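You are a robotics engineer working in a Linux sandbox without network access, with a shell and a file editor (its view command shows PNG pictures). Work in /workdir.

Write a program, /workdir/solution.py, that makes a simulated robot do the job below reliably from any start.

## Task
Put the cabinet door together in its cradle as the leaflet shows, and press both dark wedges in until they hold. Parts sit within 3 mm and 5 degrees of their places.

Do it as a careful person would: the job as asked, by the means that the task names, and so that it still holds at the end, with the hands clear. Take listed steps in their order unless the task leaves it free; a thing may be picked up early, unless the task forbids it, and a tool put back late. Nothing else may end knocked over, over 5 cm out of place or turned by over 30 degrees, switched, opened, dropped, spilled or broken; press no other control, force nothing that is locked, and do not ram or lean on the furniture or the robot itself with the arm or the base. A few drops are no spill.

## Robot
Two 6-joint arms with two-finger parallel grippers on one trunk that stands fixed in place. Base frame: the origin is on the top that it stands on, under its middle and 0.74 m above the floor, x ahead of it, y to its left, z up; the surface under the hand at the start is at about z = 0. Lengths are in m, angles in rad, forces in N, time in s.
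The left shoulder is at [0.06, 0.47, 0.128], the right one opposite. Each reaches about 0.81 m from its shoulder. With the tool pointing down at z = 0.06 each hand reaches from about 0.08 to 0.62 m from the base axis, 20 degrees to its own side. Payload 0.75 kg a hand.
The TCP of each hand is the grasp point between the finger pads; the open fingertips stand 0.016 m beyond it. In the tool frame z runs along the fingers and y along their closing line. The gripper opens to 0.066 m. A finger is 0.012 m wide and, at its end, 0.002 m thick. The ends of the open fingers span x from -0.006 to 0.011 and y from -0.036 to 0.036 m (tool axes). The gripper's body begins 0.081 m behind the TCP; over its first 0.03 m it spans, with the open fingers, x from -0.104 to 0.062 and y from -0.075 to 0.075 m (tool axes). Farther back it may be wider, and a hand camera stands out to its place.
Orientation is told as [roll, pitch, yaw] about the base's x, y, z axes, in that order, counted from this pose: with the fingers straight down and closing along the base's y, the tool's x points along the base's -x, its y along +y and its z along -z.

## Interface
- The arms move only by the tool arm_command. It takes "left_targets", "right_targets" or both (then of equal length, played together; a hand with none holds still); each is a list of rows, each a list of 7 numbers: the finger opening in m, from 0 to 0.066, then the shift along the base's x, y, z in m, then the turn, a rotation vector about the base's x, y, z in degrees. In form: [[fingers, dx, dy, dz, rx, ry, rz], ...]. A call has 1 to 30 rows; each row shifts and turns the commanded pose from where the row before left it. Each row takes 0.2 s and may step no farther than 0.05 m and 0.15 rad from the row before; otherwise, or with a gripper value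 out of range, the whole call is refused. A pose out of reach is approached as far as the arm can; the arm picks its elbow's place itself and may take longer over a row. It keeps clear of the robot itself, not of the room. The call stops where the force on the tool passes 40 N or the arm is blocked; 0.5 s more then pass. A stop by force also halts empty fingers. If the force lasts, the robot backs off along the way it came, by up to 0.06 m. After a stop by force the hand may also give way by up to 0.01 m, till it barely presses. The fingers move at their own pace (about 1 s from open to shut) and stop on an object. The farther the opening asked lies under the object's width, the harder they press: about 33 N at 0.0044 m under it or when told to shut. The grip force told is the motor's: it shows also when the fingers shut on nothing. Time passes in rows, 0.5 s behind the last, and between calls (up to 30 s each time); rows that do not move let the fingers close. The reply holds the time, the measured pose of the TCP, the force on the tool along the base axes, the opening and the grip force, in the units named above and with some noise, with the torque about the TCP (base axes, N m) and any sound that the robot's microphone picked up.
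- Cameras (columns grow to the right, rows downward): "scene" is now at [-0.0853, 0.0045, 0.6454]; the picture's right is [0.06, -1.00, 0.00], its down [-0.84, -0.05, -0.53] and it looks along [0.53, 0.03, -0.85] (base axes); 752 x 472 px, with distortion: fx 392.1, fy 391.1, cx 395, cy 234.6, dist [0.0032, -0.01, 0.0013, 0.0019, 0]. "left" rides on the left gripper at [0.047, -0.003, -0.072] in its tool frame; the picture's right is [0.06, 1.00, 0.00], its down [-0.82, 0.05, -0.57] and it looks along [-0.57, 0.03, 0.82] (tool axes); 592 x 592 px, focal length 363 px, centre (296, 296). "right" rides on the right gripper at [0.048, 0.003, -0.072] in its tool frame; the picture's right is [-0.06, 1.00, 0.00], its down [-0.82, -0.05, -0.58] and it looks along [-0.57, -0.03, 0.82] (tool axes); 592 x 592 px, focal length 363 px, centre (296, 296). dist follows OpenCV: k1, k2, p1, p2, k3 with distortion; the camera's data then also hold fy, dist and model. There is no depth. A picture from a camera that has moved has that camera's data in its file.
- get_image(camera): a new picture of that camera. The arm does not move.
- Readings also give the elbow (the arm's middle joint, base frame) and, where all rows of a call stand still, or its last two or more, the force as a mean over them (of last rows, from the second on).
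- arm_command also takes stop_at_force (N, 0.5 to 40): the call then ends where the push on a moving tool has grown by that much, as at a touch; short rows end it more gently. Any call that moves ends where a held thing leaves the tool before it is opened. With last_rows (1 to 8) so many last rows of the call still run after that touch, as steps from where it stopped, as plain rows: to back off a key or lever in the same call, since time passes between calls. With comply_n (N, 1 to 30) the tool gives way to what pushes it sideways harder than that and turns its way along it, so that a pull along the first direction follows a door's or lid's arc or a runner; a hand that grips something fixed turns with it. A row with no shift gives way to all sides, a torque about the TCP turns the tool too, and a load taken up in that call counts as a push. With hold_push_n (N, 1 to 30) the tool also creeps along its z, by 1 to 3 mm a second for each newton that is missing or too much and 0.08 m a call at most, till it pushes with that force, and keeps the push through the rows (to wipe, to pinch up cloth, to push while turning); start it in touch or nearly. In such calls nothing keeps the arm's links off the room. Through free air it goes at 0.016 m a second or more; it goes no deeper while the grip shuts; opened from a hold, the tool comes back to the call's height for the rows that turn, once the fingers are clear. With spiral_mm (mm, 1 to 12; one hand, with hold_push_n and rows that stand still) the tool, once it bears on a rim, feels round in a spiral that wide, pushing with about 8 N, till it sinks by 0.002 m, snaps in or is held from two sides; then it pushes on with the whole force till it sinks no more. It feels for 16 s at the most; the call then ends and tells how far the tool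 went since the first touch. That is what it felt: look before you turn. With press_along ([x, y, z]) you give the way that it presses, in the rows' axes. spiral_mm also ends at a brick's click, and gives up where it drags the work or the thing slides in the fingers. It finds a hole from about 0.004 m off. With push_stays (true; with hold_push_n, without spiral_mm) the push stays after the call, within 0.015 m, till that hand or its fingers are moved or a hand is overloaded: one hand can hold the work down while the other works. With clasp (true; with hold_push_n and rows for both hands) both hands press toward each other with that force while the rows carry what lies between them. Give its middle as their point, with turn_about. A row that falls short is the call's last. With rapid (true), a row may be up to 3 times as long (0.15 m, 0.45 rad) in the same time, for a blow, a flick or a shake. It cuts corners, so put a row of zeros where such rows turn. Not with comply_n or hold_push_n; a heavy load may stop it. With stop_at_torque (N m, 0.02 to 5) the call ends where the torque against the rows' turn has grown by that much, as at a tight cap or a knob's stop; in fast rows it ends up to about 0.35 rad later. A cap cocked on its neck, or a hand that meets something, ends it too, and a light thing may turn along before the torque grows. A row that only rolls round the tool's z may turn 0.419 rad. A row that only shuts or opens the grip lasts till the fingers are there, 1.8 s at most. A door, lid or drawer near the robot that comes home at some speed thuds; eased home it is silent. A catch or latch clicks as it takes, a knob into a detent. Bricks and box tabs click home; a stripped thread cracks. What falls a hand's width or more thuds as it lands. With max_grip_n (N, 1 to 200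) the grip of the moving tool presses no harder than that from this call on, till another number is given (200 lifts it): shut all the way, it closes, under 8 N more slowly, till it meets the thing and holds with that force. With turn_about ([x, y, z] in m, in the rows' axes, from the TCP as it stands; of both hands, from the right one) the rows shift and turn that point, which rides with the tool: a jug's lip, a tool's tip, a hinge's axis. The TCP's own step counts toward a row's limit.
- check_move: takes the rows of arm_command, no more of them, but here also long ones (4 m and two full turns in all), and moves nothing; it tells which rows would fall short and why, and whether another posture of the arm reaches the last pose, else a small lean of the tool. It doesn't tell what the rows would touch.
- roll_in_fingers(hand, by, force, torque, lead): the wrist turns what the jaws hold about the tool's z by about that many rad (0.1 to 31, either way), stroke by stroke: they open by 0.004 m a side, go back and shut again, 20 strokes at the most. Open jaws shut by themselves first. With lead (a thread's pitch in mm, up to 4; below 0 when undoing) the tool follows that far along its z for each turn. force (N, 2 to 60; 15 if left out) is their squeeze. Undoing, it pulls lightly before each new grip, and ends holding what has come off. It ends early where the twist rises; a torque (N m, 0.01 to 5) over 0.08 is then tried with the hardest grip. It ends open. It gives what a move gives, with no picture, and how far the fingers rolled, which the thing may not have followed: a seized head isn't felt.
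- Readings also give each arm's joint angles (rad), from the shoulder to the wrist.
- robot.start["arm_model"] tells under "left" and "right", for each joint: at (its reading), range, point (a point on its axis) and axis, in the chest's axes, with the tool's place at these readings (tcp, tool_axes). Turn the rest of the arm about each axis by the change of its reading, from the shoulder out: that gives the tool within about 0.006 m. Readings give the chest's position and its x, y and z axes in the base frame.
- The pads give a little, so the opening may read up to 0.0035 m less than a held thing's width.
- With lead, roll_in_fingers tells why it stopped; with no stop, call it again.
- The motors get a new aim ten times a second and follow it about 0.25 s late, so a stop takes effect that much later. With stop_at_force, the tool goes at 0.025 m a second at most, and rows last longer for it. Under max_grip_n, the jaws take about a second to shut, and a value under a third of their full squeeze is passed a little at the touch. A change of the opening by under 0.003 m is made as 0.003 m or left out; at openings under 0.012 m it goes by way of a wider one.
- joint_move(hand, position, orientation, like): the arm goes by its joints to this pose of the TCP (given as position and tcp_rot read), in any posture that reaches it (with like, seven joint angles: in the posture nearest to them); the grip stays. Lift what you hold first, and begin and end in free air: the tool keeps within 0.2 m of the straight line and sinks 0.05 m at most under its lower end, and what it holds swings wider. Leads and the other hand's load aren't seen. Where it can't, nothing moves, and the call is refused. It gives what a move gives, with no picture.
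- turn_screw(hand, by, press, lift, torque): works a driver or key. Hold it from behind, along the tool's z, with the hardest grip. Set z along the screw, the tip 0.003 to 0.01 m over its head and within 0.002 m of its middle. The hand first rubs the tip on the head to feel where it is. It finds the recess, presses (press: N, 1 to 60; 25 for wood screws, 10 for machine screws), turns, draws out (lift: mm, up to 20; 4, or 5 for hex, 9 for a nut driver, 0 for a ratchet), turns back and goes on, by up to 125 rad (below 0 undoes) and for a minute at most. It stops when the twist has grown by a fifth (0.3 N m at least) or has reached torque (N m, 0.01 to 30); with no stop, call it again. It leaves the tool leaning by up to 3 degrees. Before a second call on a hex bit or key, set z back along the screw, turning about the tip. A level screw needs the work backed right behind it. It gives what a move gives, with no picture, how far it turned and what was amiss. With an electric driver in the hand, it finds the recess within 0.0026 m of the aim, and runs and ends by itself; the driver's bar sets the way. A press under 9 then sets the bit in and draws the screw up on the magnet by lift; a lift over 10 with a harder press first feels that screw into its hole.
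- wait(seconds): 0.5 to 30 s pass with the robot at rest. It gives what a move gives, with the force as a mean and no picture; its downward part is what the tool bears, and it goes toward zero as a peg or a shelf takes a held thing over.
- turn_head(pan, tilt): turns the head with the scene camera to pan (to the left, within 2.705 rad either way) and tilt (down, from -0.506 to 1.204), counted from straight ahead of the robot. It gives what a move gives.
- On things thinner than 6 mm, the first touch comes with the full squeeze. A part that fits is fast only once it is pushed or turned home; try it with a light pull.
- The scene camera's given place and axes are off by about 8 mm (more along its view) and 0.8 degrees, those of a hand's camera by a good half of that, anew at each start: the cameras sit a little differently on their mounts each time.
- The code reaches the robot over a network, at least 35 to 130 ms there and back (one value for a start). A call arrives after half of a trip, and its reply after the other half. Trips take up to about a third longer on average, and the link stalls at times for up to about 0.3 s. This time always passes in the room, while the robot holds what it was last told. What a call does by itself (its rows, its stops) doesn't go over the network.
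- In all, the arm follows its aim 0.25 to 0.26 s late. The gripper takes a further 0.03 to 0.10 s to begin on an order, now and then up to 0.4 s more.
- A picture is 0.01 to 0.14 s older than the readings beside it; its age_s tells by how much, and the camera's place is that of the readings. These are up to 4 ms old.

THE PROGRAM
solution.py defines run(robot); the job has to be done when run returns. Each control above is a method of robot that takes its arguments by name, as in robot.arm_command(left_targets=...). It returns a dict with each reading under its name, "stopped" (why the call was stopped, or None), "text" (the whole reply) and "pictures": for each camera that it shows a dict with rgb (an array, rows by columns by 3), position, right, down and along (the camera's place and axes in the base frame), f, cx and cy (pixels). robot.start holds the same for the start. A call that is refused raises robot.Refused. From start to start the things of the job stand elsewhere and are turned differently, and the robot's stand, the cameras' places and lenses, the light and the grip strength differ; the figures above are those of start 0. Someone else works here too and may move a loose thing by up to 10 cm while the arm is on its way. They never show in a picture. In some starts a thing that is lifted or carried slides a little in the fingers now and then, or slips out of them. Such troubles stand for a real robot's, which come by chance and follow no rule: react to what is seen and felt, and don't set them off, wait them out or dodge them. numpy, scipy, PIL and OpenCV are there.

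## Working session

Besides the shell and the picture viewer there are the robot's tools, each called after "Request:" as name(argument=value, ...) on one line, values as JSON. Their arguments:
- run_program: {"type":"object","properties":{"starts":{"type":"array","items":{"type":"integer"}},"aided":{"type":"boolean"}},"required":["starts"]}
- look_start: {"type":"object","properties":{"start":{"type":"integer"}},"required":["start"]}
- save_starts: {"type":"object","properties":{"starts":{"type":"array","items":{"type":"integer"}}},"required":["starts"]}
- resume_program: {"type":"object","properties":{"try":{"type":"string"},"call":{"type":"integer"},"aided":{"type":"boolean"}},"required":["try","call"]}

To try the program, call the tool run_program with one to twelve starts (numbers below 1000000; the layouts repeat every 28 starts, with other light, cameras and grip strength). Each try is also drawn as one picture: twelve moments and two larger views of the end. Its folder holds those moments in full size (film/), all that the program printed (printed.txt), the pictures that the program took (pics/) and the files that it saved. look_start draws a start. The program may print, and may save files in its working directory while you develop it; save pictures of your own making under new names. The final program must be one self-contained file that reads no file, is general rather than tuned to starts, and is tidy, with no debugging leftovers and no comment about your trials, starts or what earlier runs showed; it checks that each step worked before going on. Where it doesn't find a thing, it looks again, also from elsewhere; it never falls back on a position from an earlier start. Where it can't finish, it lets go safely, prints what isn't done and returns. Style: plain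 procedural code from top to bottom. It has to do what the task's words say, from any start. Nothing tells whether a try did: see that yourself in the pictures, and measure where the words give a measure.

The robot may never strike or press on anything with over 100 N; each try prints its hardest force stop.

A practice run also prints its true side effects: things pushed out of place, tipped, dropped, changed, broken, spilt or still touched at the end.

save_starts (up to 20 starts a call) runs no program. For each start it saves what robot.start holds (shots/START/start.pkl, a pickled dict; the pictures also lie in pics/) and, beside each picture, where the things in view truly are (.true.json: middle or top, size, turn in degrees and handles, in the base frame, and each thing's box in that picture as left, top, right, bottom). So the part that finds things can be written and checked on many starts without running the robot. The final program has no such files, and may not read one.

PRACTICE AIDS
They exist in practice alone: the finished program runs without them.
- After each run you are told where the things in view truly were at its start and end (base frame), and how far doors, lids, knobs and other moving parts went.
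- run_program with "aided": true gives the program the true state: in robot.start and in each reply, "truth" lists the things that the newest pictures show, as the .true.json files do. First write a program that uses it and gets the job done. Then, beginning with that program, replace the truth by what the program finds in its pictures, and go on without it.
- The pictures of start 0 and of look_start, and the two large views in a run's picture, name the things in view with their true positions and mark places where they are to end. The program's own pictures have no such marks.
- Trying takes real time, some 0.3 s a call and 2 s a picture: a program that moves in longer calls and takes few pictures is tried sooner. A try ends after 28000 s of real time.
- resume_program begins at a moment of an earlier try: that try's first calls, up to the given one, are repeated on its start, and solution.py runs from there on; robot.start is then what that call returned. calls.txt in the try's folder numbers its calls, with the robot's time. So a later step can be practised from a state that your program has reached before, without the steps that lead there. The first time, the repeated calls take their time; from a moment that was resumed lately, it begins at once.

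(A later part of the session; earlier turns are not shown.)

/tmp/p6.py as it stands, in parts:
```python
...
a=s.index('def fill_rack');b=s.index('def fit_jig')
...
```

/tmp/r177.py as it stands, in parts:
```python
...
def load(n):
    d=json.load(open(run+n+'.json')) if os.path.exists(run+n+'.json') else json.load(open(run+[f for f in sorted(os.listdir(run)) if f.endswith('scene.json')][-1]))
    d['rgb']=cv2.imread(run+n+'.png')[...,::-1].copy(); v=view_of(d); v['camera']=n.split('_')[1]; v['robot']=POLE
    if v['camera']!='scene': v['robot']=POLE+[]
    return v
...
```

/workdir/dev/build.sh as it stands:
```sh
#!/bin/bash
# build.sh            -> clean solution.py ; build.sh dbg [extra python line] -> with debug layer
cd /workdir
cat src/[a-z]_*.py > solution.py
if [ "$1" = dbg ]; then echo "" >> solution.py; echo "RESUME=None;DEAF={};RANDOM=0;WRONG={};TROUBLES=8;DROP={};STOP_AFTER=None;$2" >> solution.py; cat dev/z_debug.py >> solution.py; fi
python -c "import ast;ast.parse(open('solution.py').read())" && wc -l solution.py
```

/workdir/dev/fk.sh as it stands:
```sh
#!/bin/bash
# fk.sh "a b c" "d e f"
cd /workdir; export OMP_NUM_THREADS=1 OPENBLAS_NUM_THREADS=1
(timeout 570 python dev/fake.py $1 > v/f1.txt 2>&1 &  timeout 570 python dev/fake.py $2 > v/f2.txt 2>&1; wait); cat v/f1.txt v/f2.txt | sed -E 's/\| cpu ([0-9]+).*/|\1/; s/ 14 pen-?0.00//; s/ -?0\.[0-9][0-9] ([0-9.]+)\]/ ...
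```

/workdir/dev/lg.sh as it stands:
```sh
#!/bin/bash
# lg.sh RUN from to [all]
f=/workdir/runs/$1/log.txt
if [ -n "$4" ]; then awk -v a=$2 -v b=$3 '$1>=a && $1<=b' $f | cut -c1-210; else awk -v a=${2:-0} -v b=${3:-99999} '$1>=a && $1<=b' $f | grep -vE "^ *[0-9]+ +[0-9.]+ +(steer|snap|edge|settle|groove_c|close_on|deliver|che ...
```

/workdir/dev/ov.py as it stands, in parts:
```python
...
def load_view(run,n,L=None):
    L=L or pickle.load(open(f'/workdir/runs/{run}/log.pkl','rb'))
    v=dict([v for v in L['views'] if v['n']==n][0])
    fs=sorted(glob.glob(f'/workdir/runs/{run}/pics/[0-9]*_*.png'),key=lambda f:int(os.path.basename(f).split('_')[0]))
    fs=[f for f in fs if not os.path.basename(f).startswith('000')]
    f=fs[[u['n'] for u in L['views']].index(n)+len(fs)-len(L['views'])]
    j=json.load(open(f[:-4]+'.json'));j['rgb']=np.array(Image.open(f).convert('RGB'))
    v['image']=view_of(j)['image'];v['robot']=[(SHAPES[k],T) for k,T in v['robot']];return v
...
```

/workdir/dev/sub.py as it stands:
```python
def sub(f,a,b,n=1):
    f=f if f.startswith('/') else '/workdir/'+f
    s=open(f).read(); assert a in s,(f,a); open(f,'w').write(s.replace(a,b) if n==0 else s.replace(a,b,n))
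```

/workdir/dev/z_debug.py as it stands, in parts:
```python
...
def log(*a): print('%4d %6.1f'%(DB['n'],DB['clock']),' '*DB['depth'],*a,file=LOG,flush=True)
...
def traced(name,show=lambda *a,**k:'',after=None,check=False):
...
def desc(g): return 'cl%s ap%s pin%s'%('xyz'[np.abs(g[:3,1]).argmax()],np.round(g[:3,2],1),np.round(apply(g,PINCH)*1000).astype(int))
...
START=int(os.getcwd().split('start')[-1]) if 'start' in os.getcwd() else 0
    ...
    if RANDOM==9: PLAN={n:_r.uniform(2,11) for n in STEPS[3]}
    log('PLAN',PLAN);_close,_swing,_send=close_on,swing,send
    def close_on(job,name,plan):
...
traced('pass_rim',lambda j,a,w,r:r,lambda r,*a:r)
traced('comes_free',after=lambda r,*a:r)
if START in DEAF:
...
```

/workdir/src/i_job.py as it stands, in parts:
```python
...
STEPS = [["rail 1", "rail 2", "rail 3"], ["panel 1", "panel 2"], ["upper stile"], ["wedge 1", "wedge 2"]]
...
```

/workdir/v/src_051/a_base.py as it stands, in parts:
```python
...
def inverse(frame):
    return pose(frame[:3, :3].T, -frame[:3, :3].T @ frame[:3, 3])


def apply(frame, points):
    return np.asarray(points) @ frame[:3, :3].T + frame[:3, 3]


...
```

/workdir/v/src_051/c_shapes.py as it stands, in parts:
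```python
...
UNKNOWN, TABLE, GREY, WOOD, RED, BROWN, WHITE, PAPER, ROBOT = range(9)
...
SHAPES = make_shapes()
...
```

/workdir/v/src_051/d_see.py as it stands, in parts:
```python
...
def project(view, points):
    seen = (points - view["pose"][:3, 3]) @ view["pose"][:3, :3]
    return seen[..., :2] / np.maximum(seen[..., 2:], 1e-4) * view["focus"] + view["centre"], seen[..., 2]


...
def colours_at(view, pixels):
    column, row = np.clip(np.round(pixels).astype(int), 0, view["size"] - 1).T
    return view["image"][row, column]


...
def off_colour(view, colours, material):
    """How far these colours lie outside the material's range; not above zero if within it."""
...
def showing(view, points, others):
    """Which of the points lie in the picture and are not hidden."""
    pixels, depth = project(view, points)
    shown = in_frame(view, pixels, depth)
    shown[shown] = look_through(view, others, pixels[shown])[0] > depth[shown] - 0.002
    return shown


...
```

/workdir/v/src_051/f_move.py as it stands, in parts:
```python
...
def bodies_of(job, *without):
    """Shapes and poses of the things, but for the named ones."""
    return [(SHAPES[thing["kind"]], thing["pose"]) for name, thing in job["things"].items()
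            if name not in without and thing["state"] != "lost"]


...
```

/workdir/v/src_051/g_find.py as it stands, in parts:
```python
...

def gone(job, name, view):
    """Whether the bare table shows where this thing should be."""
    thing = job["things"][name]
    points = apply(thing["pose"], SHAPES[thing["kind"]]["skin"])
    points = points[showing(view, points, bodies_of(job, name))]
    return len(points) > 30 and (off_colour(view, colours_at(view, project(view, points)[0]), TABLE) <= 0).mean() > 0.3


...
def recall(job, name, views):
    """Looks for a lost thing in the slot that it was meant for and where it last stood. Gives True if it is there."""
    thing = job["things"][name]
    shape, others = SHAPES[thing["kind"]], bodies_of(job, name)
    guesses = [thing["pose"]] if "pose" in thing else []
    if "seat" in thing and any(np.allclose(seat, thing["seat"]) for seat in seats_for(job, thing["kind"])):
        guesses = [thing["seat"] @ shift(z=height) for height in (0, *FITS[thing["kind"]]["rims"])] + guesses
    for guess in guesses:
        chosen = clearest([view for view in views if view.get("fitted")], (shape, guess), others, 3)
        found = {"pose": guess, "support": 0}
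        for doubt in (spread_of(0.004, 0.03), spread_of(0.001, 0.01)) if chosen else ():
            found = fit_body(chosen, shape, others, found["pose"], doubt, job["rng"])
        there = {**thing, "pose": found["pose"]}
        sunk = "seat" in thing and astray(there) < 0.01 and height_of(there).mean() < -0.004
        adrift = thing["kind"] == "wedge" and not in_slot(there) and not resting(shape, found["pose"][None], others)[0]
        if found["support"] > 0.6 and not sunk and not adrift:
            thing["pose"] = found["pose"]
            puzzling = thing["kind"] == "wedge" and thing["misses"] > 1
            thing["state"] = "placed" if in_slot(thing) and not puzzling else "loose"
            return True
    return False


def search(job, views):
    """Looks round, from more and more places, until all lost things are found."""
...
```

View /workdir/runs/048_start238/film/11_1536s.png

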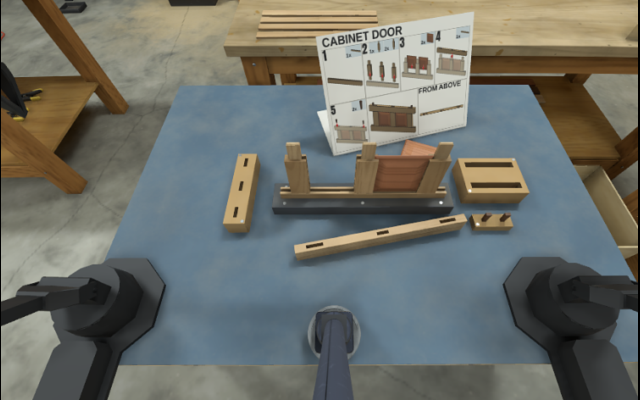

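```bash
cd /workdir && export OMP_NUM_THREADS=1 OPENBLAS_NUM_THREADS=1 && cat > dev/tr.py <<'E'
src=open('/workdir/dev/ov.py').read().split("if __name__")[0];exec(src)
import re
rng=np.random.default_rng(0)
for run in sys.argv[1:]:
    lines=open(f'/workdir/runs/{run}/log.txt').read().split('\n');L=None;seen=0
    for i,l in enumerate(lines):
        m=re.search(r'recall (.*\S)',l)
        if not m or 'False' in lines[i+1] and not m.group(1).startswith('panel'): continue
        seen+=1
        if seen>6 and 'placed' not in lines[i+1]: continue
        L=L or pickle.load(open(f'/workdir/runs/{run}/log.pkl','rb'))
        name,n=m.group(1),int(l.split()[0]);ns=[v['n'] for v in L['views'] if v['n']<=n]
        last=max(k for k,v in enumerate(L['views']) if v['n']<=n and v['camera']=='scene')
        views=[load_view(run,k,L) for k in ns[last:]];things={k:dict(t) for k,t in views[-1]['things'].items()}
        job={'things':things,'rng':rng,'jig':things['cradle']['pose']};t=things[name]
        if 'pose' not in t: continue
        fits=[];_f=fit_body
        def fb(*a):
            r=_f(*a);fits.append((r,a[0]));return r
        globals()['fit_body']=fb;r=recall(job,name,views);globals()['fit_body']=_f
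        if r:
            f,ch=fits[-1];sh=SHAPES[t['kind']];out=[]
            for v in ch:
                p=apply(t['pose'],sh['skin']);p=p[showing(v,p,bodies_of(job,name))];c=colours_at(v,project(v,p)[0])
                out.append('%s n%d mat%.2f tab%.2f'%(v['camera'][0],len(p),(off_colour(v,c,sh['material'])<=0).mean() if len(p) else -1,(off_colour(v,c,TABLE)<=0).mean() if len(p) else -1))
            print(run,n,name,lines[i+1].split()[-1],'now',t['state'],'s%.2f w%.2f'%(f['support'],f['worth']),*out,flush=True)
        else: print(run,n,name,lines[i+1].split()[-1],'now False',flush=True)
E
time (ls runs | grep -E "^0(48|50|51)_" | xargs -P 3 -n 6 python dev/tr.py 2>&1 | sort | cut -c1-170)
```

```text
048_start236 386 panel 1 False now False
048_start236 392 panel 1 False now False
048_start236 396 panel 1 False now False
048_start236 845 wedge 1 placed now placed s0.93 w0.75 r n101 mat0.78 tab0.00 l n77 mat0.66 tab0.00 s n69 mat0.80 tab0.00
048_start237 466 panel 2 False now False
048_start237 493 panel 2 loose now loose s0.89 w0.40 l n120 mat1.00 tab0.00 s n115 mat0.96 tab0.00
048_start237 550 panel 2 False now False
048_start237 682 upper stile loose now loose s0.90 w0.73 l n114 mat1.00 tab0.00 r n120 mat0.99 tab0.00 s n120 mat0.99 tab0.00
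048_start238 1048 panel 2 placed now loose s0.89 w0.41 r n120 mat1.00 tab0.00 l n120 mat1.00 tab0.00 s n18 mat1.00 tab0.00
048_start238 478 panel 2 False now False
048_start238 509 panel 2 loose now loose s0.94 w0.39 r n120 mat1.00 tab0.00 l n120 mat1.00 tab0.00 s n26 mat1.00 tab0.00
048_start238 539 panel 2 loose now loose s0.87 w0.41 r n120 mat1.00 tab0.00 l n120 mat1.00 tab0.00 s n23 mat1.00 tab0.00
048_start238 570 panel 2 loose now loose s0.92 w0.44 r n120 mat1.00 tab0.00 l n120 mat1.00 tab0.00 s n18 mat0.94 tab0.00
048_start238 598 panel 2 loose now loose s0.95 w0.45 r n120 mat1.00 tab0.00 l n120 mat0.99 tab0.00 s n19 mat0.95 tab0.00
048_start238 629 panel 2 loose now loose s0.94 w0.45 l n120 mat1.00 tab0.00 r n120 mat1.00 tab0.00 s n27 mat1.00 tab0.00
048_start238 775 panel 2 placed now placed s0.63 w0.25 s n111 mat0.00 tab0.63 r n70 mat0.04 tab0.01 l n60 mat0.03 tab0.08
048_start238 908 panel 2 placed now placed s0.61 w0.17 s n111 mat0.00 tab0.62 l n45 mat0.00 tab0.31
048_start238 918 panel 2 placed now placed s0.64 w0.22 s n112 mat0.00 tab0.63 r n43 mat0.05 tab0.02 l n55 mat0.02 tab0.05
048_start239 126 rail 1 loose now loose s0.97 w0.65 l n120 mat1.00 tab0.00 r n120 mat0.99 tab0.00 s n120 mat0.99 tab0.00
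048_start239 487 panel 1 placed now placed s0.67 w0.42 s n108 mat0.96 tab0.00 r n43 mat0.84 tab0.00 l n48 mat0.98 tab0.00
048_start241 406 panel 1 False now False
048_start241 410 panel 1 placed now placed s0.69 w0.17 l n88 mat0.00 tab0.30 s n108 mat0.00 tab0.56 r n19 mat0.00 tab0.00
048_start241 422 panel 1 False now False
048_start243 499 panel 2 False now False
048_start244 324 rail 2 placed now placed s0.92 w0.62 l n116 mat1.00 tab0.00 r n114 mat1.00 tab0.00 s n114 mat0.99 tab0.00
048_start244 555 panel 2 False now False
048_start245 453 panel 2 False now False
048_start245 482 panel 2 loose now loose s0.94 w0.45 l n120 mat1.00 tab0.00 r n120 mat1.00 tab0.00 s n96 mat0.97 tab0.00
048_start246 510 panel 1 False now False
051_start272 1096 panel 2 False now False
051_start272 511 panel 2 False now False
051_start272 544 panel 2 loose now loose s0.90 w0.35 l n120 mat1.00 tab0.00 r n120 mat1.00 tab0.00 s n61 mat0.97 tab0.00
051_start272 572 panel 2 loose now loose s0.82 w0.36 r n120 mat1.00 tab0.00 l n120 mat0.99 tab0.00 s n63 mat0.95 tab0.00
051_start272 681 panel 2 placed now placed s0.71 w0.29 s n103 mat0.06 tab0.50 r n53 mat0.00 tab0.04 l n45 mat0.00 tab0.00
051_start272 693 panel 2 False now False
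051_start280 435 panel 1 False now False
real	0m21.389s
user	0m36.314s
sys	0m1.188s
```

```bash
cd /workdir && export OMP_NUM_THREADS=1 OPENBLAS_NUM_THREADS=1 && python - <<'E'
exec(open('/workdir/dev/sub.py').read())
sub('src/g_find.py','''def gone(job, name, view):
    """Whether the bare table shows where this thing should be."""
    thing = job["things"][name]
    points = apply(thing["pose"], SHAPES[thing["kind"]]["skin"])
    points = points[showing(view, points, bodies_of(job, name))]
    return len(points) > 30 and (off_colour(view, colours_at(view, project(view, points)[0]), TABLE) <= 0).mean() > 0.3
''','''def looks_like(job, name, frame, view, material):
    """For each spot at which a thing would show in this pose, whether the view has the material's colour there."""
    points = apply(frame, SHAPES[job["things"][name]["kind"]]["skin"])
    points = points[showing(view, points, bodies_of(job, name))]
    return off_colour(view, colours_at(view, project(view, points)[0]), material) <= 0


def gone(job, name, view):
    """Whether the bare table shows where this thing should be."""
    bare = looks_like(job, name, job["things"][name]["pose"], view, TABLE)
    return len(bare) > 30 and bare.mean() > 0.3
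''')
sub('src/g_find.py','''        there = {**thing, "pose": found["pose"]}
''','''        if found["support"] <= 0.6:
            continue
        there = {**thing, "pose": found["pose"]}
        colour = np.hstack([looks_like(job, name, found["pose"], view, shape["material"]) for view in chosen])
''')
sub('src/g_find.py','''        if found["support"] > 0.6 and not sunk and not adrift:''','''        if colour.sum() >= 0.3 * len(colour) and not sunk and not adrift:''')
E
sed -n '/^def recall/,/^def search/p' src/g_find.py; awk 'length>120' src/*.py; time (ls runs | grep -E "^0(48|50|51)_" | xargs -P 3 -n 6 python dev/tr.py 2>&1 | sort | grep -v "False now False" | cut -c1-70)
```

```text
def recall(job, name, views):
    """Looks for a lost thing in the slot that it was meant for and where it last stood. Gives True if it is there."""
    thing = job["things"][name]
    shape, others = SHAPES[thing["kind"]], bodies_of(job, name)
    guesses = [thing["pose"]] if "pose" in thing else []
    if "seat" in thing and any(np.allclose(seat, thing["seat"]) for seat in seats_for(job, thing["kind"])):
        guesses = [thing["seat"] @ shift(z=height) for height in (0, *FITS[thing["kind"]]["rims"])] + guesses
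    for guess in guesses:
        chosen = clearest([view for view in views if view.get("fitted")], (shape, guess), others, 3)
        found = {"pose": guess, "support": 0}
        for doubt in (spread_of(0.004, 0.03), spread_of(0.001, 0.01)) if chosen else ():
            found = fit_body(chosen, shape, others, found["pose"], doubt, job["rng"])
        if found["support"] <= 0.6:
            continue
        there = {**thing, "pose": found["pose"]}
        colour = np.hstack([looks_like(job, name, found["pose"], view, shape["material"]) for view in chosen])
        sunk = "seat" in thing and astray(there) < 0.01 and height_of(there).mean() < -0.004
        adrift = thing["kind"] == "wedge" and not in_slot(there) and not resting(shape, found["pose"][None], others)[0]
        if colour.sum() >= 0.3 * len(colour) and not sunk and not adrift:
            thing["pose"] = found["pose"]
            puzzling = thing["kind"] == "wedge" and thing["misses"] > 1
            thing["state"] = "placed" if in_slot(thing) and not puzzling else "loose"
            return True
    return False


def search(job, views):
048_start236 845 wedge 1 placed now placed s0.93 w0.75 r n101 mat0.78 
048_start237 493 panel 2 loose now loose s0.89 w0.40 l n120 mat1.00 ta
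048_start237 682 upper stile loose now loose s0.90 w0.73 l n114 mat1.0
048_start238 1048 panel 2 placed now loose s0.89 w0.41 r n120 mat1.00 
048_start238 509 panel 2 loose now loose s0.94 w0.39 r n120 mat1.00 ta
048_start238 539 panel 2 loose now loose s0.87 w0.41 r n120 mat1.00 ta
048_start238 570 panel 2 loose now loose s0.92 w0.44 r n120 mat1.00 ta
048_start238 598 panel 2 loose now loose s0.95 w0.45 r n120 mat1.00 ta
048_start238 629 panel 2 loose now loose s0.94 w0.45 l n120 mat1.00 ta
048_start238 775 panel 2 placed now loose s0.89 w0.38 r n120 mat0.99 t
048_start238 908 panel 2 placed now loose s0.94 w0.42 r n120 mat1.00 t
048_start238 918 panel 2 placed now False
048_start239 126 rail 1 loose now loose s0.97 w0.65 l n120 mat1.00 tab
048_start239 487 panel 1 placed now placed s0.67 w0.42 s n108 mat0.96 
048_start241 410 panel 1 placed now False
048_start244 324 rail 2 placed now placed s0.92 w0.62 l n116 mat1.00 t
048_start245 482 panel 2 loose now loose s0.94 w0.45 l n120 mat1.00 ta
051_start272 544 panel 2 loose now loose s0.90 w0.35 l n120 mat1.00 ta
051_start272 572 panel 2 loose now loose s0.82 w0.36 r n120 mat1.00 ta
051_start272 681 panel 2 placed now False
real	0m21.725s
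user	0m36.154s
sys	0m1.193s
```

```bash
cd /workdir && time dev/fk.sh "0" "14"
```

```text
0 [0.315 0.03 ] L(0.1) [end 0.1] L(0.5) [mid 0.1] L(1.8) <17 R> [end 0.1] R(0.5) [pan 0.2] o[0.7 0.5] v14 R(1.7) <13 L> [pan 0.0] v4 L(0.0) [upp 0.0] R(0.3) [wed 0.0] v6 L(0.9) [wed 0.0] v4 R(0.3) [wed 0.0] v6 |43
14 [ 0.315 -0.07 ] L(0.5) [end 0.1] L(1.0) [mid 0.1] R(0.8) <15 L> <13 R> [end 0.0] R(0.2) [pan 0.1] o[0.7 0.6] v10 R(2.0) <14 L> [pan 0.4] v12 R(0.0) [upp 0.0] R(0.3) [wed 0.0] v6 R(0.4) [wed 0.0] v4 |39
real	0m44.946s
user	1m22.051s
sys	0m1.502s
```

```bash
cd /workdir && python - <<'E'
exec(open('/workdir/dev/sub.py').read())
sub('dev/z_debug.py',"""    log('PLAN',PLAN);""","""    if RANDOM==2 and START%3: PLAN={n:_r.uniform(2,28) for n in STEPS[1]}
    log('PLAN',PLAN);""")
sub('dev/z_debug.py',"""traced('comes_free',""","""traced('tell_sides_apart',lambda j,a,v:desc(inverse(a['grip'])),lambda r,j,a,v:desc(inverse(a['grip'])))
traced('comes_free',""")
E
rm -rf v/src_052; cp -r src v/src_052; dev/build.sh dbg "TROUBLES=22;RANDOM=2"
```

```text
2811 solution.py
```

Request:
run_program(starts=[281,282,283,284,285,286,287,288,289,290,291,292])

```text
start 281: the program ran to its end; ended at 1030 s after 952 calls; force stops 0; side effects: none; picture: runs/052_start281/film.png
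truly, at the start (base frame, m): upper stile middle [0.483, -0.077, 0.023], turned 104.0 degrees; end rail middle [0.159, 0.121, 0.01], turned 34.0 degrees; middle rail middle [0.33, 0.458, 0.01], turned 66.0 degrees; end rail middle [0.477, 0.244, 0.01], turned 161.0 degrees; raised panel middle [0.334, -0.3, 0.074], turned -90.0 degrees; raised panel middle [0.398, -0.3, 0.074], turned -90.0 degrees; dark wedge middle [0.25, -0.258, 0.028], turned -90.0 degrees; dark wedge middle [0.25, -0.302, 0.028], turned -90.0 degrees; lower stile middle [0.315, 0.03, 0.035], turned -90.0 degrees; door leaflet middle [0.675, 0.024, 0.133], turned -85.0 degrees
truly, at the end (base frame, m): upper stile middle [0.315, 0.03, 0.2], turned 90.0 degrees; end rail middle [0.315, -0.12, 0.117], turned 90.0 degrees; middle rail middle [0.315, 0.03, 0.117], turned 90.0 degrees; end rail middle [0.315, 0.18, 0.117], turned -90.0 degrees; raised panel middle [0.315, -0.046, 0.116], turned -90.0 degrees; raised panel middle [0.315, 0.105, 0.116], turned -90.0 degrees; dark wedge middle [0.315, 0.199, 0.216], turned -89.0 degrees; dark wedge middle [0.315, -0.139, 0.216], turned -90.0 degrees
Trouble: the rail is not where it was.
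Trouble: test drop.
Trouble: test drop.
Trouble: the panel has shifted.
Trouble: the panel has shifted.
Trouble: the panel has shifted.
The door is together and both wedges hold.
calls 945 clock 1030 real 1881 cpu 152

start 282: the program ran to its end; ended at 1014 s after 941 calls; force stops 0; side effects: none; picture: runs/052_start282/film.png
truly, at the start (base frame, m): upper stile middle [0.195, -0.024, 0.023], turned 69.0 degrees; end rail middle [0.4, 0.162, 0.01], turned 160.0 degrees; middle rail middle [0.472, 0.24, 0.01], turned 9.0 degrees; end rail middle [0.16, 0.282, 0.01], turned 57.0 degrees; raised panel middle [0.334, -0.3, 0.074], turned -90.0 degrees; raised panel middle [0.398, -0.3, 0.074], turned -90.0 degrees; dark wedge middle [0.25, -0.258, 0.028], turned -90.0 degrees; dark wedge middle [0.25, -0.302, 0.028], turned -90.0 degrees; lower stile middle [0.315, 0.03, 0.035], turned -90.0 degrees; door leaflet middle [0.664, -0.02, 0.133], turned -85.0 degrees
truly, at the end (base frame, m): upper stile middle [0.314, 0.03, 0.2], turned -90.0 degrees; end rail middle [0.315, 0.18, 0.117], turned -90.0 degrees; middle rail middle [0.315, 0.03, 0.117], turned 90.0 degrees; end rail middle [0.315, -0.12, 0.117], turned 90.0 degrees; raised panel middle [0.315, -0.045, 0.116], turned -90.0 degrees; raised panel middle [0.315, 0.105, 0.116], turned -90.0 degrees; dark wedge middle [0.314, 0.199, 0.216], turned 89.0 degrees; dark wedge middle [0.315, -0.139, 0.216], turned 91.0 degrees
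Trouble: test drop.
Trouble: test drop.
The door is together and both wedges hold.
calls 933 clock 1014 real 1844 cpu 144

start 283: the program ran to its end; ended at 1176 s after 1050 calls; force stops 5, the hardest at 40 N; side effects: door panel1 was dropped, not set down; door panel0 was dropped, not set down; picture: runs/052_start283/film.png
truly, at the start (base frame, m): upper stile middle [0.153, 0.011, 0.023], turned 104.0 degrees; end rail middle [0.428, 0.005, 0.01], turned 103.0 degrees; middle rail middle [0.317, 0.14, 0.032], turned -134.0 degrees; end rail middle [0.392, 0.118, 0.01], turned 46.0 degrees; raised panel middle [0.284, -0.35, 0.074], turned -90.0 degrees; raised panel middle [0.348, -0.35, 0.074], turned -90.0 degrees; dark wedge middle [0.2, -0.308, 0.028], turned -90.0 degrees; dark wedge middle [0.2, -0.352, 0.028], turned -90.0 degrees; lower stile middle [0.265, -0.02, 0.035], turned -90.0 degrees; door leaflet middle [0.629, -0.025, 0.133], turned -89.0 degrees
truly, at the end (base frame, m): upper stile middle [0.265, -0.019, 0.2], turned -90.0 degrees; end rail middle [0.265, 0.131, 0.117], turned -90.0 degrees; middle rail middle [0.265, -0.019, 0.117], turned 90.0 degrees; end rail middle [0.266, -0.169, 0.117], turned 90.0 degrees; raised panel middle [0.266, -0.094, 0.116], turned -90.0 degrees; raised panel middle [0.265, 0.056, 0.116], turned 90.0 degrees; dark wedge middle [0.265, -0.188, 0.216], turned 90.0 degrees; dark wedge middle [0.265, 0.15, 0.216], turned 88.0 degrees
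Trouble: test drop.
Trouble: test drop.
Trouble: a move was stopped: stopped in row 3 (right hand): the force on the tool passed its limit at 40 N (the readings are from after the stop); the commanded pose is now the measured one.
Trouble: a move was stopped: stopped in row 3 (right hand): the force on the tool passed its limit at 40 N (the readings are from after the stop); the commanded pose is now the measured one.
Trouble: a move was stopped: stopped in row 3 (right hand): the force on the tool passed its limit at 40 N (the readings are from after the stop); the commanded pose is now the measured one.
Trouble: a move was stopped: stopped in row 3 (right hand): the force on the tool passed its limit at 40 N (the readings are from after the stop); the commanded pose is now the measured one.
Trouble: a move was stopped: stopped in row 3 (right hand): the force on the tool passed its limit at 40 N (the readings are from after the stop); the commanded pose is now the measured one.
The door is together and both wedges hold.
calls 1044 clock 1176 real 1902 cpu 170

start 284: the program ran to its end; ended at 1153 s after 989 calls; force stops 0; side effects: none; picture: runs/052_start284/film.png
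truly, at the start (base frame, m): upper stile middle [0.179, 0.075, 0.023], turned 84.0 degrees; end rail middle [0.451, 0.088, 0.01], turned 142.0 degrees; middle rail middle [0.439, 0.183, 0.01], turned 137.0 degrees; end rail middle [0.418, 0.121, 0.03], turned -11.0 degrees; raised panel middle [0.334, -0.35, 0.074], turned -90.0 degrees; raised panel middle [0.398, -0.35, 0.074], turned -90.0 degrees; dark wedge middle [0.25, -0.308, 0.028], turned -90.0 degrees; dark wedge middle [0.25, -0.352, 0.028], turned -90.0 degrees; lower stile middle [0.315, -0.02, 0.035], turned -90.0 degrees; door leaflet middle [0.655, -0.042, 0.133], turned -88.0 degrees
truly, at the end (base frame, m): upper stile middle [0.315, -0.02, 0.2], turned 90.0 degrees; end rail middle [0.315, 0.13, 0.117], turned -90.0 degrees; middle rail middle [0.315, -0.02, 0.117], turned 90.0 degrees; end rail middle [0.315, -0.17, 0.117], turned 90.0 degrees; raised panel middle [0.315, -0.096, 0.116], turned -90.0 degrees; raised panel middle [0.315, 0.054, 0.116], turned 90.0 degrees; dark wedge middle [0.315, -0.189, 0.216], turned 90.0 degrees; dark wedge middle [0.315, 0.149, 0.216], turned 90.0 degrees
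Trouble: the rail has shifted.
Trouble: test drop.
Trouble: test drop.
Trouble: the panel slipped out of the hand.
The door is together and both wedges hold.
calls 979 clock 1153 real 1875 cpu 174

start 285: the program ran to its end; ended at 1011 s after 957 calls; force stops 0; side effects: none; picture: runs/052_start285/film.png
truly, at the start (base frame, m): upper stile middle [0.487, -0.116, 0.023], turned 99.0 degrees; end rail middle [0.503, 0.244, 0.01], turned -54.0 degrees; middle rail middle [0.462, 0.276, 0.01], turned -50.0 degrees; end rail middle [0.493, 0.083, 0.01], turned -152.0 degrees; raised panel middle [0.334, -0.3, 0.074], turned -90.0 degrees; raised panel middle [0.398, -0.3, 0.074], turned -90.0 degrees; dark wedge middle [0.25, -0.258, 0.028], turned -90.0 degrees; dark wedge middle [0.25, -0.302, 0.028], turned -90.0 degrees; lower stile middle [0.315, 0.03, 0.035], turned -90.0 degrees; door leaflet middle [0.673, 0.06, 0.133], turned -97.0 degrees
truly, at the end (base frame, m): upper stile middle [0.315, 0.031, 0.2], turned 90.0 degrees; end rail middle [0.315, -0.12, 0.117], turned 90.0 degrees; middle rail middle [0.315, 0.03, 0.117], turned -90.0 degrees; end rail middle [0.315, 0.18, 0.117], turned -90.0 degrees; raised panel middle [0.315, 0.105, 0.116], turned -90.0 degrees; raised panel middle [0.315, -0.045, 0.116], turned -90.0 degrees; dark wedge middle [0.315, 0.2, 0.216], turned -89.0 degrees; dark wedge middle [0.315, -0.138, 0.216], turned 90.0 degrees
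Trouble: test drop.
Trouble: test drop.
The door is together and both wedges hold.
calls 956 clock 1011 real 1803 cpu 146

start 286: the program ran to its end; ended at 1007 s after 909 calls; force stops 0; side effects: none; picture: runs/052_start286/film.png
truly, at the start (base frame, m): upper stile middle [0.164, -0.016, 0.023], turned -86.0 degrees; end rail middle [0.446, 0.212, 0.01], turned 148.0 degrees; middle rail middle [0.279, 0.386, 0.01], turned 71.0 degrees; end rail middle [0.419, 0.056, 0.01], turned -50.0 degrees; raised panel middle [0.284, -0.35, 0.074], turned -90.0 degrees; raised panel middle [0.348, -0.35, 0.074], turned -90.0 degrees; dark wedge middle [0.2, -0.308, 0.028], turned -90.0 degrees; dark wedge middle [0.2, -0.352, 0.028], turned -90.0 degrees; lower stile middle [0.265, -0.02, 0.035], turned -90.0 degrees; door leaflet middle [0.645, -0.035, 0.133], turned -90.0 degrees
truly, at the end (base frame, m): upper stile middle [0.265, -0.02, 0.2], turned -90.0 degrees; end rail middle [0.265, 0.13, 0.117], turned -90.0 degrees; middle rail middle [0.265, -0.02, 0.117], turned 90.0 degrees; end rail middle [0.265, -0.17, 0.117], turned 90.0 degrees; raised panel middle [0.265, 0.055, 0.116], turned -90.0 degrees; raised panel middle [0.265, -0.095, 0.116], turned -90.0 degrees; dark wedge middle [0.265, -0.189, 0.216], turned 90.0 degrees; dark wedge middle [0.265, 0.149, 0.216], turned 89.0 degrees
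Trouble: test drop.
Trouble: test drop.
Trouble: no free way for the right arm.
The door is together and both wedges hold.
calls 901 clock 1007 real 1787 cpu 141

start 287: the program ran to its end; ended at 918 s after 805 calls; force stops 0; side effects: none; picture: runs/052_start287/film.png
truly, at the start (base frame, m): upper stile middle [0.088, 0.009, 0.023], turned -85.0 degrees; end rail middle [0.444, 0.182, 0.01], turned -65.0 degrees; middle rail middle [0.253, 0.361, 0.01], turned -83.0 degrees; end rail middle [0.336, 0.23, 0.01], turned 89.0 degrees; raised panel middle [0.234, -0.35, 0.074], turned -90.0 degrees; raised panel middle [0.298, -0.35, 0.074], turned -90.0 degrees; dark wedge middle [0.15, -0.308, 0.028], turned -90.0 degrees; dark wedge middle [0.15, -0.352, 0.028], turned -90.0 degrees; lower stile middle [0.215, -0.02, 0.035], turned -90.0 degrees; door leaflet middle [0.527, -0.146, 0.133], turned -73.0 degrees; oak bending strip middle [0.78, 0.1, 0.124], turned 91.0 degrees
truly, at the end (base frame, m): upper stile middle [0.215, -0.02, 0.2], turned -90.0 degrees; end rail middle [0.215, -0.17, 0.117], turned 90.0 degrees; middle rail middle [0.215, -0.02, 0.117], turned -90.0 degrees; end rail middle [0.215, 0.13, 0.117], turned -90.0 degrees; raised panel middle [0.215, -0.095, 0.116], turned -90.0 degrees; raised panel middle [0.215, 0.055, 0.116], turned 90.0 degrees; dark wedge middle [0.215, -0.189, 0.216], turned 90.0 degrees; dark wedge middle [0.215, 0.149, 0.216], turned 90.0 degrees
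Trouble: test drop.
Trouble: test drop.
The door is together and both wedges hold.
calls 796 clock 918 real 1674 cpu 117

start 288: the program ran to its end; ended at 1015 s after 897 calls; force stops 0; side effects: none; picture: runs/052_start288/film.png
truly, at the start (base frame, m): upper stile middle [0.375, -0.099, 0.023], turned -103.0 degrees; end rail middle [0.039, 0.219, 0.01], turned 125.0 degrees; middle rail middle [0.394, 0.434, 0.01], turned 105.0 degrees; end rail middle [0.401, 0.211, 0.01], turned -148.0 degrees; raised panel middle [0.234, -0.3, 0.074], turned -90.0 degrees; raised panel middle [0.298, -0.3, 0.074], turned -90.0 degrees; dark wedge middle [0.15, -0.258, 0.028], turned -90.0 degrees; dark wedge middle [0.15, -0.302, 0.028], turned -90.0 degrees; lower stile middle [0.215, 0.03, 0.035], turned -90.0 degrees; door leaflet middle [0.586, 0.042, 0.133], turned -90.0 degrees
truly, at the end (base frame, m): upper stile middle [0.215, 0.03, 0.2], turned 90.0 degrees; end rail middle [0.215, 0.18, 0.117], turned -90.0 degrees; middle rail middle [0.215, 0.03, 0.117], turned 90.0 degrees; end rail middle [0.215, -0.12, 0.117], turned 90.0 degrees; raised panel middle [0.215, -0.044, 0.116], turned -90.0 degrees; raised panel middle [0.215, 0.106, 0.116], turned 90.0 degrees; dark wedge middle [0.215, 0.199, 0.216], turned 90.0 degrees; dark wedge middle [0.215, -0.139, 0.216], turned 91.0 degrees
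Trouble: test drop.
Trouble: test drop.
The door is together and both wedges hold.
calls 890 clock 1015 real 1781 cpu 127

start 289: the program ran to its end; ended at 1155 s after 1042 calls; force stops 0; side effects: none; picture: runs/052_start289/film.png
truly, at the start (base frame, m): upper stile middle [0.172, 0.078, 0.023], turned -117.0 degrees; end rail middle [0.569, 0.335, 0.01], turned 67.0 degrees; middle rail middle [0.427, 0.044, 0.023], turned -105.0 degrees; end rail middle [0.467, 0.208, 0.01], turned 29.0 degrees; raised panel middle [0.334, -0.3, 0.074], turned -90.0 degrees; raised panel middle [0.398, -0.3, 0.074], turned -90.0 degrees; dark wedge middle [0.25, -0.258, 0.028], turned -90.0 degrees; dark wedge middle [0.25, -0.302, 0.028], turned -90.0 degrees; lower stile middle [0.315, 0.03, 0.035], turned -90.0 degrees; door leaflet middle [0.568, -0.106, 0.133], turned -87.0 degrees
truly, at the end (base frame, m): upper stile middle [0.315, 0.03, 0.2], turned 90.0 degrees; end rail middle [0.315, -0.12, 0.117], turned 90.0 degrees; middle rail middle [0.315, 0.03, 0.117], turned 90.0 degrees; end rail middle [0.315, 0.18, 0.117], turned -90.0 degrees; raised panel middle [0.315, -0.045, 0.116], turned 90.0 degrees; raised panel middle [0.315, 0.105, 0.116], turned 90.0 degrees; dark wedge middle [0.316, 0.199, 0.216], turned -90.0 degrees; dark wedge middle [0.315, -0.139, 0.216], turned 91.0 degrees
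Trouble: test drop.
Trouble: test drop.
Trouble: the panel is not where it was.
Trouble: the panel has shifted.
The door is together and both wedges hold.
calls 1035 clock 1155 real 1927 cpu 165

start 290: the program ran to its end; ended at 1117 s after 1013 calls; force stops 0; side effects: none; picture: runs/052_start290/film.png
truly, at the start (base frame, m): upper stile middle [0.133, 0.105, 0.023], turned -95.0 degrees; end rail middle [0.405, 0.165, 0.023], turned -44.0 degrees; middle rail middle [0.415, 0.284, 0.01], turned 152.0 degrees; end rail middle [0.392, 0.097, 0.01], turned 48.0 degrees; raised panel middle [0.234, -0.3, 0.074], turned -90.0 degrees; raised panel middle [0.298, -0.3, 0.074], turned -90.0 degrees; dark wedge middle [0.15, -0.258, 0.028], turned -90.0 degrees; dark wedge middle [0.15, -0.302, 0.028], turned -90.0 degrees; lower stile middle [0.215, 0.03, 0.035], turned -90.0 degrees; door leaflet middle [0.584, 0.03, 0.133], turned -90.0 degrees
truly, at the end (base frame, m): upper stile middle [0.215, 0.03, 0.2], turned -90.0 degrees; end rail middle [0.215, 0.18, 0.117], turned -90.0 degrees; middle rail middle [0.215, 0.03, 0.117], turned 90.0 degrees; end rail middle [0.215, -0.12, 0.117], turned 90.0 degrees; raised panel middle [0.215, 0.105, 0.116], turned -90.0 degrees; raised panel middle [0.215, -0.045, 0.116], turned 90.0 degrees; dark wedge middle [0.215, -0.139, 0.216], turned -90.0 degrees; dark wedge middle [0.215, 0.199, 0.216], turned 90.0 degrees
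Trouble: test drop.
Trouble: test drop.
Trouble: no free way for the left arm.
Trouble: the wedge is not where it was.
The door is together and both wedges hold.
calls 1009 clock 1117 real 1953 cpu 180

start 291: the program ran to its end; ended at 1200 s after 1029 calls; force stops 0; side effects: none; picture: runs/052_start291/film.png
truly, at the start (base frame, m): upper stile middle [0.174, 0.004, 0.023], turned 103.0 degrees; end rail middle [0.479, 0.112, 0.01], turned -89.0 degrees; middle rail middle [0.558, 0.389, 0.01], turned 25.0 degrees; end rail middle [0.475, 0.397, 0.01], turned 177.0 degrees; raised panel middle [0.334, -0.3, 0.074], turned -90.0 degrees; raised panel middle [0.398, -0.3, 0.074], turned -90.0 degrees; dark wedge middle [0.25, -0.258, 0.028], turned -90.0 degrees; dark wedge middle [0.25, -0.302, 0.028], turned -90.0 degrees; lower stile middle [0.315, 0.03, 0.035], turned -90.0 degrees; door leaflet middle [0.686, 0.035, 0.133], turned -90.0 degrees
truly, at the end (base frame, m): upper stile middle [0.315, 0.03, 0.2], turned 90.0 degrees; end rail middle [0.315, 0.18, 0.117], turned -90.0 degrees; middle rail middle [0.315, 0.03, 0.117], turned -90.0 degrees; end rail middle [0.315, -0.12, 0.117], turned 90.0 degrees; raised panel middle [0.315, -0.045, 0.116], turned -90.0 degrees; raised panel middle [0.315, 0.105, 0.116], turned 90.0 degrees; dark wedge middle [0.315, 0.199, 0.216], turned 91.0 degrees; dark wedge middle [0.315, -0.139, 0.216], turned 88.0 degrees
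Trouble: the rail is not where it was.
Trouble: test drop.
Trouble: test drop.
The door is together and both wedges hold.
calls 1021 clock 1200 real 1982 cpu 160

start 292: the program ran to its end; ended at 1025 s after 856 calls; force stops 0; side effects: none; picture: runs/052_start292/film.png
truly, at the start (base frame, m): upper stile middle [0.235, -0.039, 0.023], turned -90.0 degrees; end rail middle [0.165, 0.043, 0.01], turned -167.0 degrees; middle rail middle [0.09, 0.159, 0.01], turned -47.0 degrees; end rail middle [0.377, 0.126, 0.023], turned -86.0 degrees; raised panel middle [0.334, -0.35, 0.074], turned -90.0 degrees; raised panel middle [0.398, -0.35, 0.074], turned -90.0 degrees; dark wedge middle [0.25, -0.308, 0.028], turned -90.0 degrees; dark wedge middle [0.25, -0.352, 0.028], turned -90.0 degrees
truly, at the end (base frame, m): upper stile middle [0.315, -0.02, 0.2], turned -90.0 degrees; end rail middle [0.315, 0.13, 0.117], turned -90.0 degrees; middle rail middle [0.315, -0.021, 0.117], turned -90.0 degrees; end rail middle [0.315, -0.17, 0.117], turned 90.0 degrees; raised panel middle [0.315, -0.096, 0.116], turned -90.0 degrees; raised panel middle [0.315, 0.056, 0.116], turned 90.0 degrees; dark wedge middle [0.315, -0.189, 0.216], turned 90.0 degrees; dark wedge middle [0.315, 0.149, 0.216], turned 90.0 degrees
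Trouble: test drop.
Trouble: test drop.
The door is together and both wedges hold.
calls 846 clock 1025 real 1798 cpu 148
```

```bash
cd /workdir; grep -n "STOPPED" runs/052_start283/log.txt | cut -c1-90; n=$(grep -m1 STOPPED runs/052_start283/log.txt | awk '{print $1}'); dev/lg.sh 052_start283 $((n-50)) $((n+70)) a | cut -c1-180 | head -120
```

```text
460: 512  582.1    STOPPED arm_command stopped in row 3 (right hand): the force on the too
480: 535  609.4    STOPPED arm_command stopped in row 3 (right hand): the force on the too
500: 559  637.0    STOPPED arm_command stopped in row 3 (right hand): the force on the too
520: 584  665.6    STOPPED arm_command stopped in row 3 (right hand): the force on the too
540: 608  694.2    STOPPED arm_command stopped in row 3 (right hand): the force on the too
 462  519.3      edge [[0.3, -0.5, -2.7]] -> [[0.0, -1.7, -2.5]] F [ 0.  0. -3.]
 463  520.3      edge [[0.0, -1.7, -2.5]] -> [[0.1, -0.4, 1.2]] F [ 0. -1. -2.]
 464  521.2      edge [[0.1, -0.4, 1.2]] -> [[1.8, 0.7, 0.9]] F [ 0. -1. -2.]
 464  521.2      -> 2.2
 466  523.5     -> width 0.0154
 468  526.2    steer r [21.0 -31.5 24.3|0.0 0.0 0.0] miss [0.5 1.0 1.0|0.1 0.3 0.1] F [-2.  0. -1.]
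 470  527.2    snap scene s0.89 n143 [-0.0 -0.0 -0.0|0.0 0.0 0.0] 
 471  527.2    snap left s0.00 n0 [0.0 0.0 0.0|0.0 0.0 0.0] UNFIT
 471  527.2    refit panel 2 1 470:s0.93 w0.55 n79 471:s0.77 w0.59 n23 moved [-0.6 -0.9 -2.2|0.3 0.2 -0.1] [ 221.78 -141.78  365.88]
 475  533.7   put panel 2 left seat [273.33  64.52 116.  ] cost 0.0
 476  534.9    TEST DROP
 477  536.3  TROUBLE test drop
 478  538.3  TEXT heard: thud
 482  543.2  snap scene s0.90 n222 [0.0 -0.0 -0.0|0.0 -0.0 0.0] 
 486  547.8  snap left s0.85 n273 [-0.2 0.1 -0.2|-0.1 0.0 -0.0] 
 493  556.3  snap right s0.88 n289 [0.1 0.2 -0.4|0.1 0.0 0.0] 
 495  559.2  recall panel 2
 495  559.2   -> False
 495  559.2  find 
 495  559.2   find panel
 495  559.2    -> score 0.95 s0.73 w0.26 n179 [ 87.95 -81.49   7.93]
 495  559.2   -> None
 497  564.3  snap scene s0.91 n222 [0.0 -0.0 -0.0|0.0 -0.0 0.0] 
 497  564.3  take_one ['panel 2']
 497  564.3   scoop panel 2 right clx ap[0. 1. 0.] pin[  0 -62  -2] cost 0.8 open 0.066
 502  572.4    snap scene s0.92 n222 [0.0 -0.0 -0.0|0.0 -0.0 -0.0] 
 503  572.4    snap right s0.95 n53 [0.2 0.1 0.4|-0.0 -0.1 -0.0] 
 503  572.4    refit panel 2 1 502:s0.53 w0.19 n44 503:s0.73 w0.36 n106 moved [-0.2 -0.4 -0.0|-0.0 0.2 -0.1] seat [-189.1 -141.9 -108.1|35.4 84.7 -35.3]
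 503  572.4    feel_down 
 503  572.4     settle 
 504  574.5      steer r [-2.9 0.8 -30.4|-0.1 -0.0 0.4] miss [1.2 -0.2 -0.8|-0.3 -0.4 0.1] F [0. 0. 1.]
 505  575.5      edge [[1.2, -0.2, -0.7]] -> [[-2.2, 0.1, 0.5]] F [-1.  2. -2.]
 506  576.5      edge [[-2.2, 0.1, 0.5]] -> [[-0.5, -1.2, -1.9]] F [ 1. -1.  1.]
 507  577.4      edge [[-0.5, -1.2, -1.9]] -> [[-0.0, 0.0, 1.1]] F [-2.  2. -1.]
 508  578.4      edge [[-0.0, 0.0, 1.1]] -> [[-0.1, 0.0, -0.6]] F [ 0. -0.  0.]
 508  578.4      -> 0.2
 509  579.2     steer r [0.1 0.1 -5.0|-0.2 0.0 -0.3] miss [0.3 -0.5 -0.3|-0.0 -0.2 0.1] F [ 0. -1.  1.]
 510  580.0     steer r [-0.3 0.5 -5.0|0.0 0.2 -0.1] miss [-0.2 -0.1 2.6|0.3 -0.3 -0.2] F [ -1. -10.  12.]
 511  580.8     steer r [0.2 0.1 -4.9|-0.3 0.3 0.2] miss [-0.3 -0.1 4.5|0.5 -0.5 0.0] F [ -4. -11.  18.]
 511  580.8     -> [  45.3  -125.69   28.89]
 512  582.1    STOPPED arm_command stopped in row 3 (right hand): the force on the tool passed its limit at 40 N (the readings are from after the stop); the commanded pose is now t
 512  582.1  TROUBLE a move was stopped: stopped in row 3 (right hand): the force on the tool passed its limit at 40 N (the readings are from after the stop); the commanded pose is
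 519  590.1  snap scene s0.91 n222 [-0.0 -0.0 -0.0|0.0 0.0 0.0] 
 519  590.1  take_one ['panel 2']
 519  590.1   scoop panel 2 right clx ap[0. 1. 0.] pin[  0 -56   2] cost 0.6 open 0.066
 525  598.9    snap scene s0.91 n222 [0.0 -0.0 -0.0|-0.0 -0.0 0.0] 
 526  598.9    snap right s0.84 n200 [0.5 -0.6 0.9|0.2 0.1 -0.0] 
 526  598.9    refit panel 2 1 525:s0.49 w0.19 n44 526:s0.69 w0.35 n99 moved [-0.6 0.3 -0.2|0.2 0.1 0.1] seat [-189.6 -141.6 -108.2|35.5 84.9 -35.1]
 526  598.9    feel_down 
 526  598.9     settle 
 527  601.8      steer r [-1.2 -2.0 -33.9|-0.5 -0.3 0.5] miss [0.2 -1.0 -0.6|-0.1 -0.1 -0.0] F [-0.  1.  1.]
 528  602.8      edge [[0.2, -1.0, -0.6]] -> [[-0.1, -0.5, -1.0]] F [0. 0. 1.]
 529  603.7      edge [[-0.1, -0.5, -1.0]] -> [[-0.5, 0.4, 0.4]] F [ 0.  1. -1.]
 530  604.7      edge [[-0.5, 0.4, 0.4]] -> [[-0.7, 0.1, 1.5]] F [-0. -0. -2.]
 531  605.7      edge [[-0.7, 0.1, 1.5]] -> [[0.3, -0.5, -0.1]] F [-1. -1.  1.]
 532  606.6      edge [[0.3, -0.5, -0.1]] -> [[0.9, -0.7, -1.3]] F [ 1. -0.  1.]
 532  606.6      -> 1.2
 533  607.4     steer r [-0.9 0.7 -5.1|0.4 0.2 -0.2] miss [-0.1 0.3 1.6|0.1 -0.8 0.4] F [ 2. -6.  7.]
 534  608.1     steer r [0.1 -0.3 -4.9|-0.1 0.8 -0.4] miss [-0.2 0.5 4.2|0.4 -0.5 0.0] F [ -1. -14.  17.]
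 534  608.1     -> [  44.39 -125.54   28.87]
 535  609.4    STOPPED arm_command stopped in row 3 (right hand): the force on the tool passed its limit at 40 N (the readings are from after the stop); the commanded pose is now t
 535  609.4  TROUBLE a move was stopped: stopped in row 3 (right hand): the force on the tool passed its limit at 40 N (the readings are from after the stop); the commanded pose is
 542  617.3  snap scene s0.91 n222 [-0.0 -0.0 0.0|0.0 -0.0 -0.0] 
 542  617.3  take_one ['panel 2']
 542  617.3   scoop panel 2 right clx ap[0. 1. 0.] pin[  0 -62  -2] cost 1.4 open 0.035
 549  627.2    snap scene s0.91 n222 [0.0 -0.0 -0.0|-0.0 -0.0 0.0] 
 550  627.2    snap right s0.88 n49 [0.2 0.0 0.4|0.0 -0.0 -0.0] 
 550  627.2    refit panel 2 1 549:s0.51 w0.19 n48 550:s0.74 w0.36 n96 moved [0.4 -0.2 0.2|-0.2 -0.0 0.0] seat [-189.3 -141.8 -108.1|35.3 84.8 -35.3]
 550  627.2    feel_down 
 550  627.2     settle 
 551  629.4      steer r [0.0 -2.0 -32.5|-0.6 -0.2 0.3] miss [0.3 0.4 -0.9|-0.2 -0.3 -0.1] F [-0.  0.  1.]
 552  630.4      edge [[0.4, 0.4, -0.8]] -> [[-0.1, -1.1, -1.0]] F [-1.  2. -1.]
 553  631.4      edge [[-0.1, -1.1, -1.0]] -> [[-0.1, -0.6, -0.4]] F [-1.  0. -0.]
 554  632.3      edge [[-0.1, -0.6, -0.4]] -> [[-0.1, -0.1, -0.1]] F [-1.  2. -2.]
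 555  633.3      edge [[-0.1, -0.1, -0.1]] -> [[-0.1, -0.1, -0.1]] F [-1.  0. -1.]
 555  633.3      -> 0.2
 556  634.0     steer r [0.1 0.2 -5.0|-0.1 -0.0 -0.0] miss [1.7 0.4 -0.2|0.1 -0.0 0.3] F [-2.  0.  1.]
 557  634.8     steer r [-1.7 -0.4 -5.0|-0.1 0.0 -0.3] miss [1.9 -0.7 2.4|0.5 -0.3 -0.2] F [ 1. -3.  9.]
 558  635.6     steer r [-1.9 0.7 -4.9|-0.5 0.3 0.2] miss [1.7 -0.7 4.5|0.6 -0.5 -0.5] F [  2. -14.  19.]
 558  635.6     -> [  42.6  -131.35   14.64]
 559  637.0    STOPPED arm_command stopped in row 3 (right hand): the force on the tool passed its limit at 40 N (the readings are from after the stop); the commanded pose is now t
 559  637.0  TROUBLE a move was stopped: stopped in row 3 (right hand): the force on the tool passed its limit at 40 N (the readings are from after the stop); the commanded pose is
 566  645.1  snap scene s0.91 n222 [-0.0 -0.0 0.0|0.0 0.0 -0.0] 
 566  645.1  take_one ['panel 2']
 566  645.1   scoop panel 2 right clx ap[0. 1. 0.] pin[  0 -56   2] cost 1.4 open 0.066
 574  655.5    snap scene s0.92 n222 [-0.0 -0.0 -0.0|0.0 -0.0 0.0] 
 575  655.5    snap right s0.89 n198 [0.6 -0.4 0.8|0.1 0.1 -0.0] 
 575  655.5    refit panel 2 1 574:s0.53 w0.20 n44 575:s0.72 w0.35 n101 moved [-0.2 0.0 -0.2|0.2 0.1 0.1] seat [-189.5 -141.8 -108.2|35.4 85.0 -35.1]
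 575  655.5    feel_down 
 575  655.5     settle 
 576  657.9      steer r [-0.6 -2.3 -33.0|-0.6 -0.3 0.5] miss [0.3 0.2 -0.2|-0.0 -0.2 0.2] F [-0.  1.  1.]
 577  658.9      edge [[0.3, 0.2, -0.2]] -> [[0.3, 0.1, -0.5]] F [1. 0. 2.]
 578  659.9      edge [[0.3, 0.1, -0.5]] -> [[0.5, -0.4, -1.2]] F [ 1. -0.  1.]
 579  660.8      edge [[0.5, -0.4, -1.2]] -> [[-0.2, 0.1, 1.0]] F [-1.  1. -1.]
 580  661.8      edge [[-0.2, 0.1, 1.0]] -> [[0.1, -0.3, -0.5]] F [-1.  1.  2.]
 581  662.8      edge [[0.1, -0.3, -0.5]] -> [[0.2, -0.4, 0.4]] F [ 0.  1. -2.]
 581  662.8      -> 0.5
 582  663.5     steer r [-0.2 0.4 -5.0|-0.1 0.0 -0.2] miss [-0.5 0.0 0.5|0.1 0.1 -0.1] F [ 1. -2.  1.]
```

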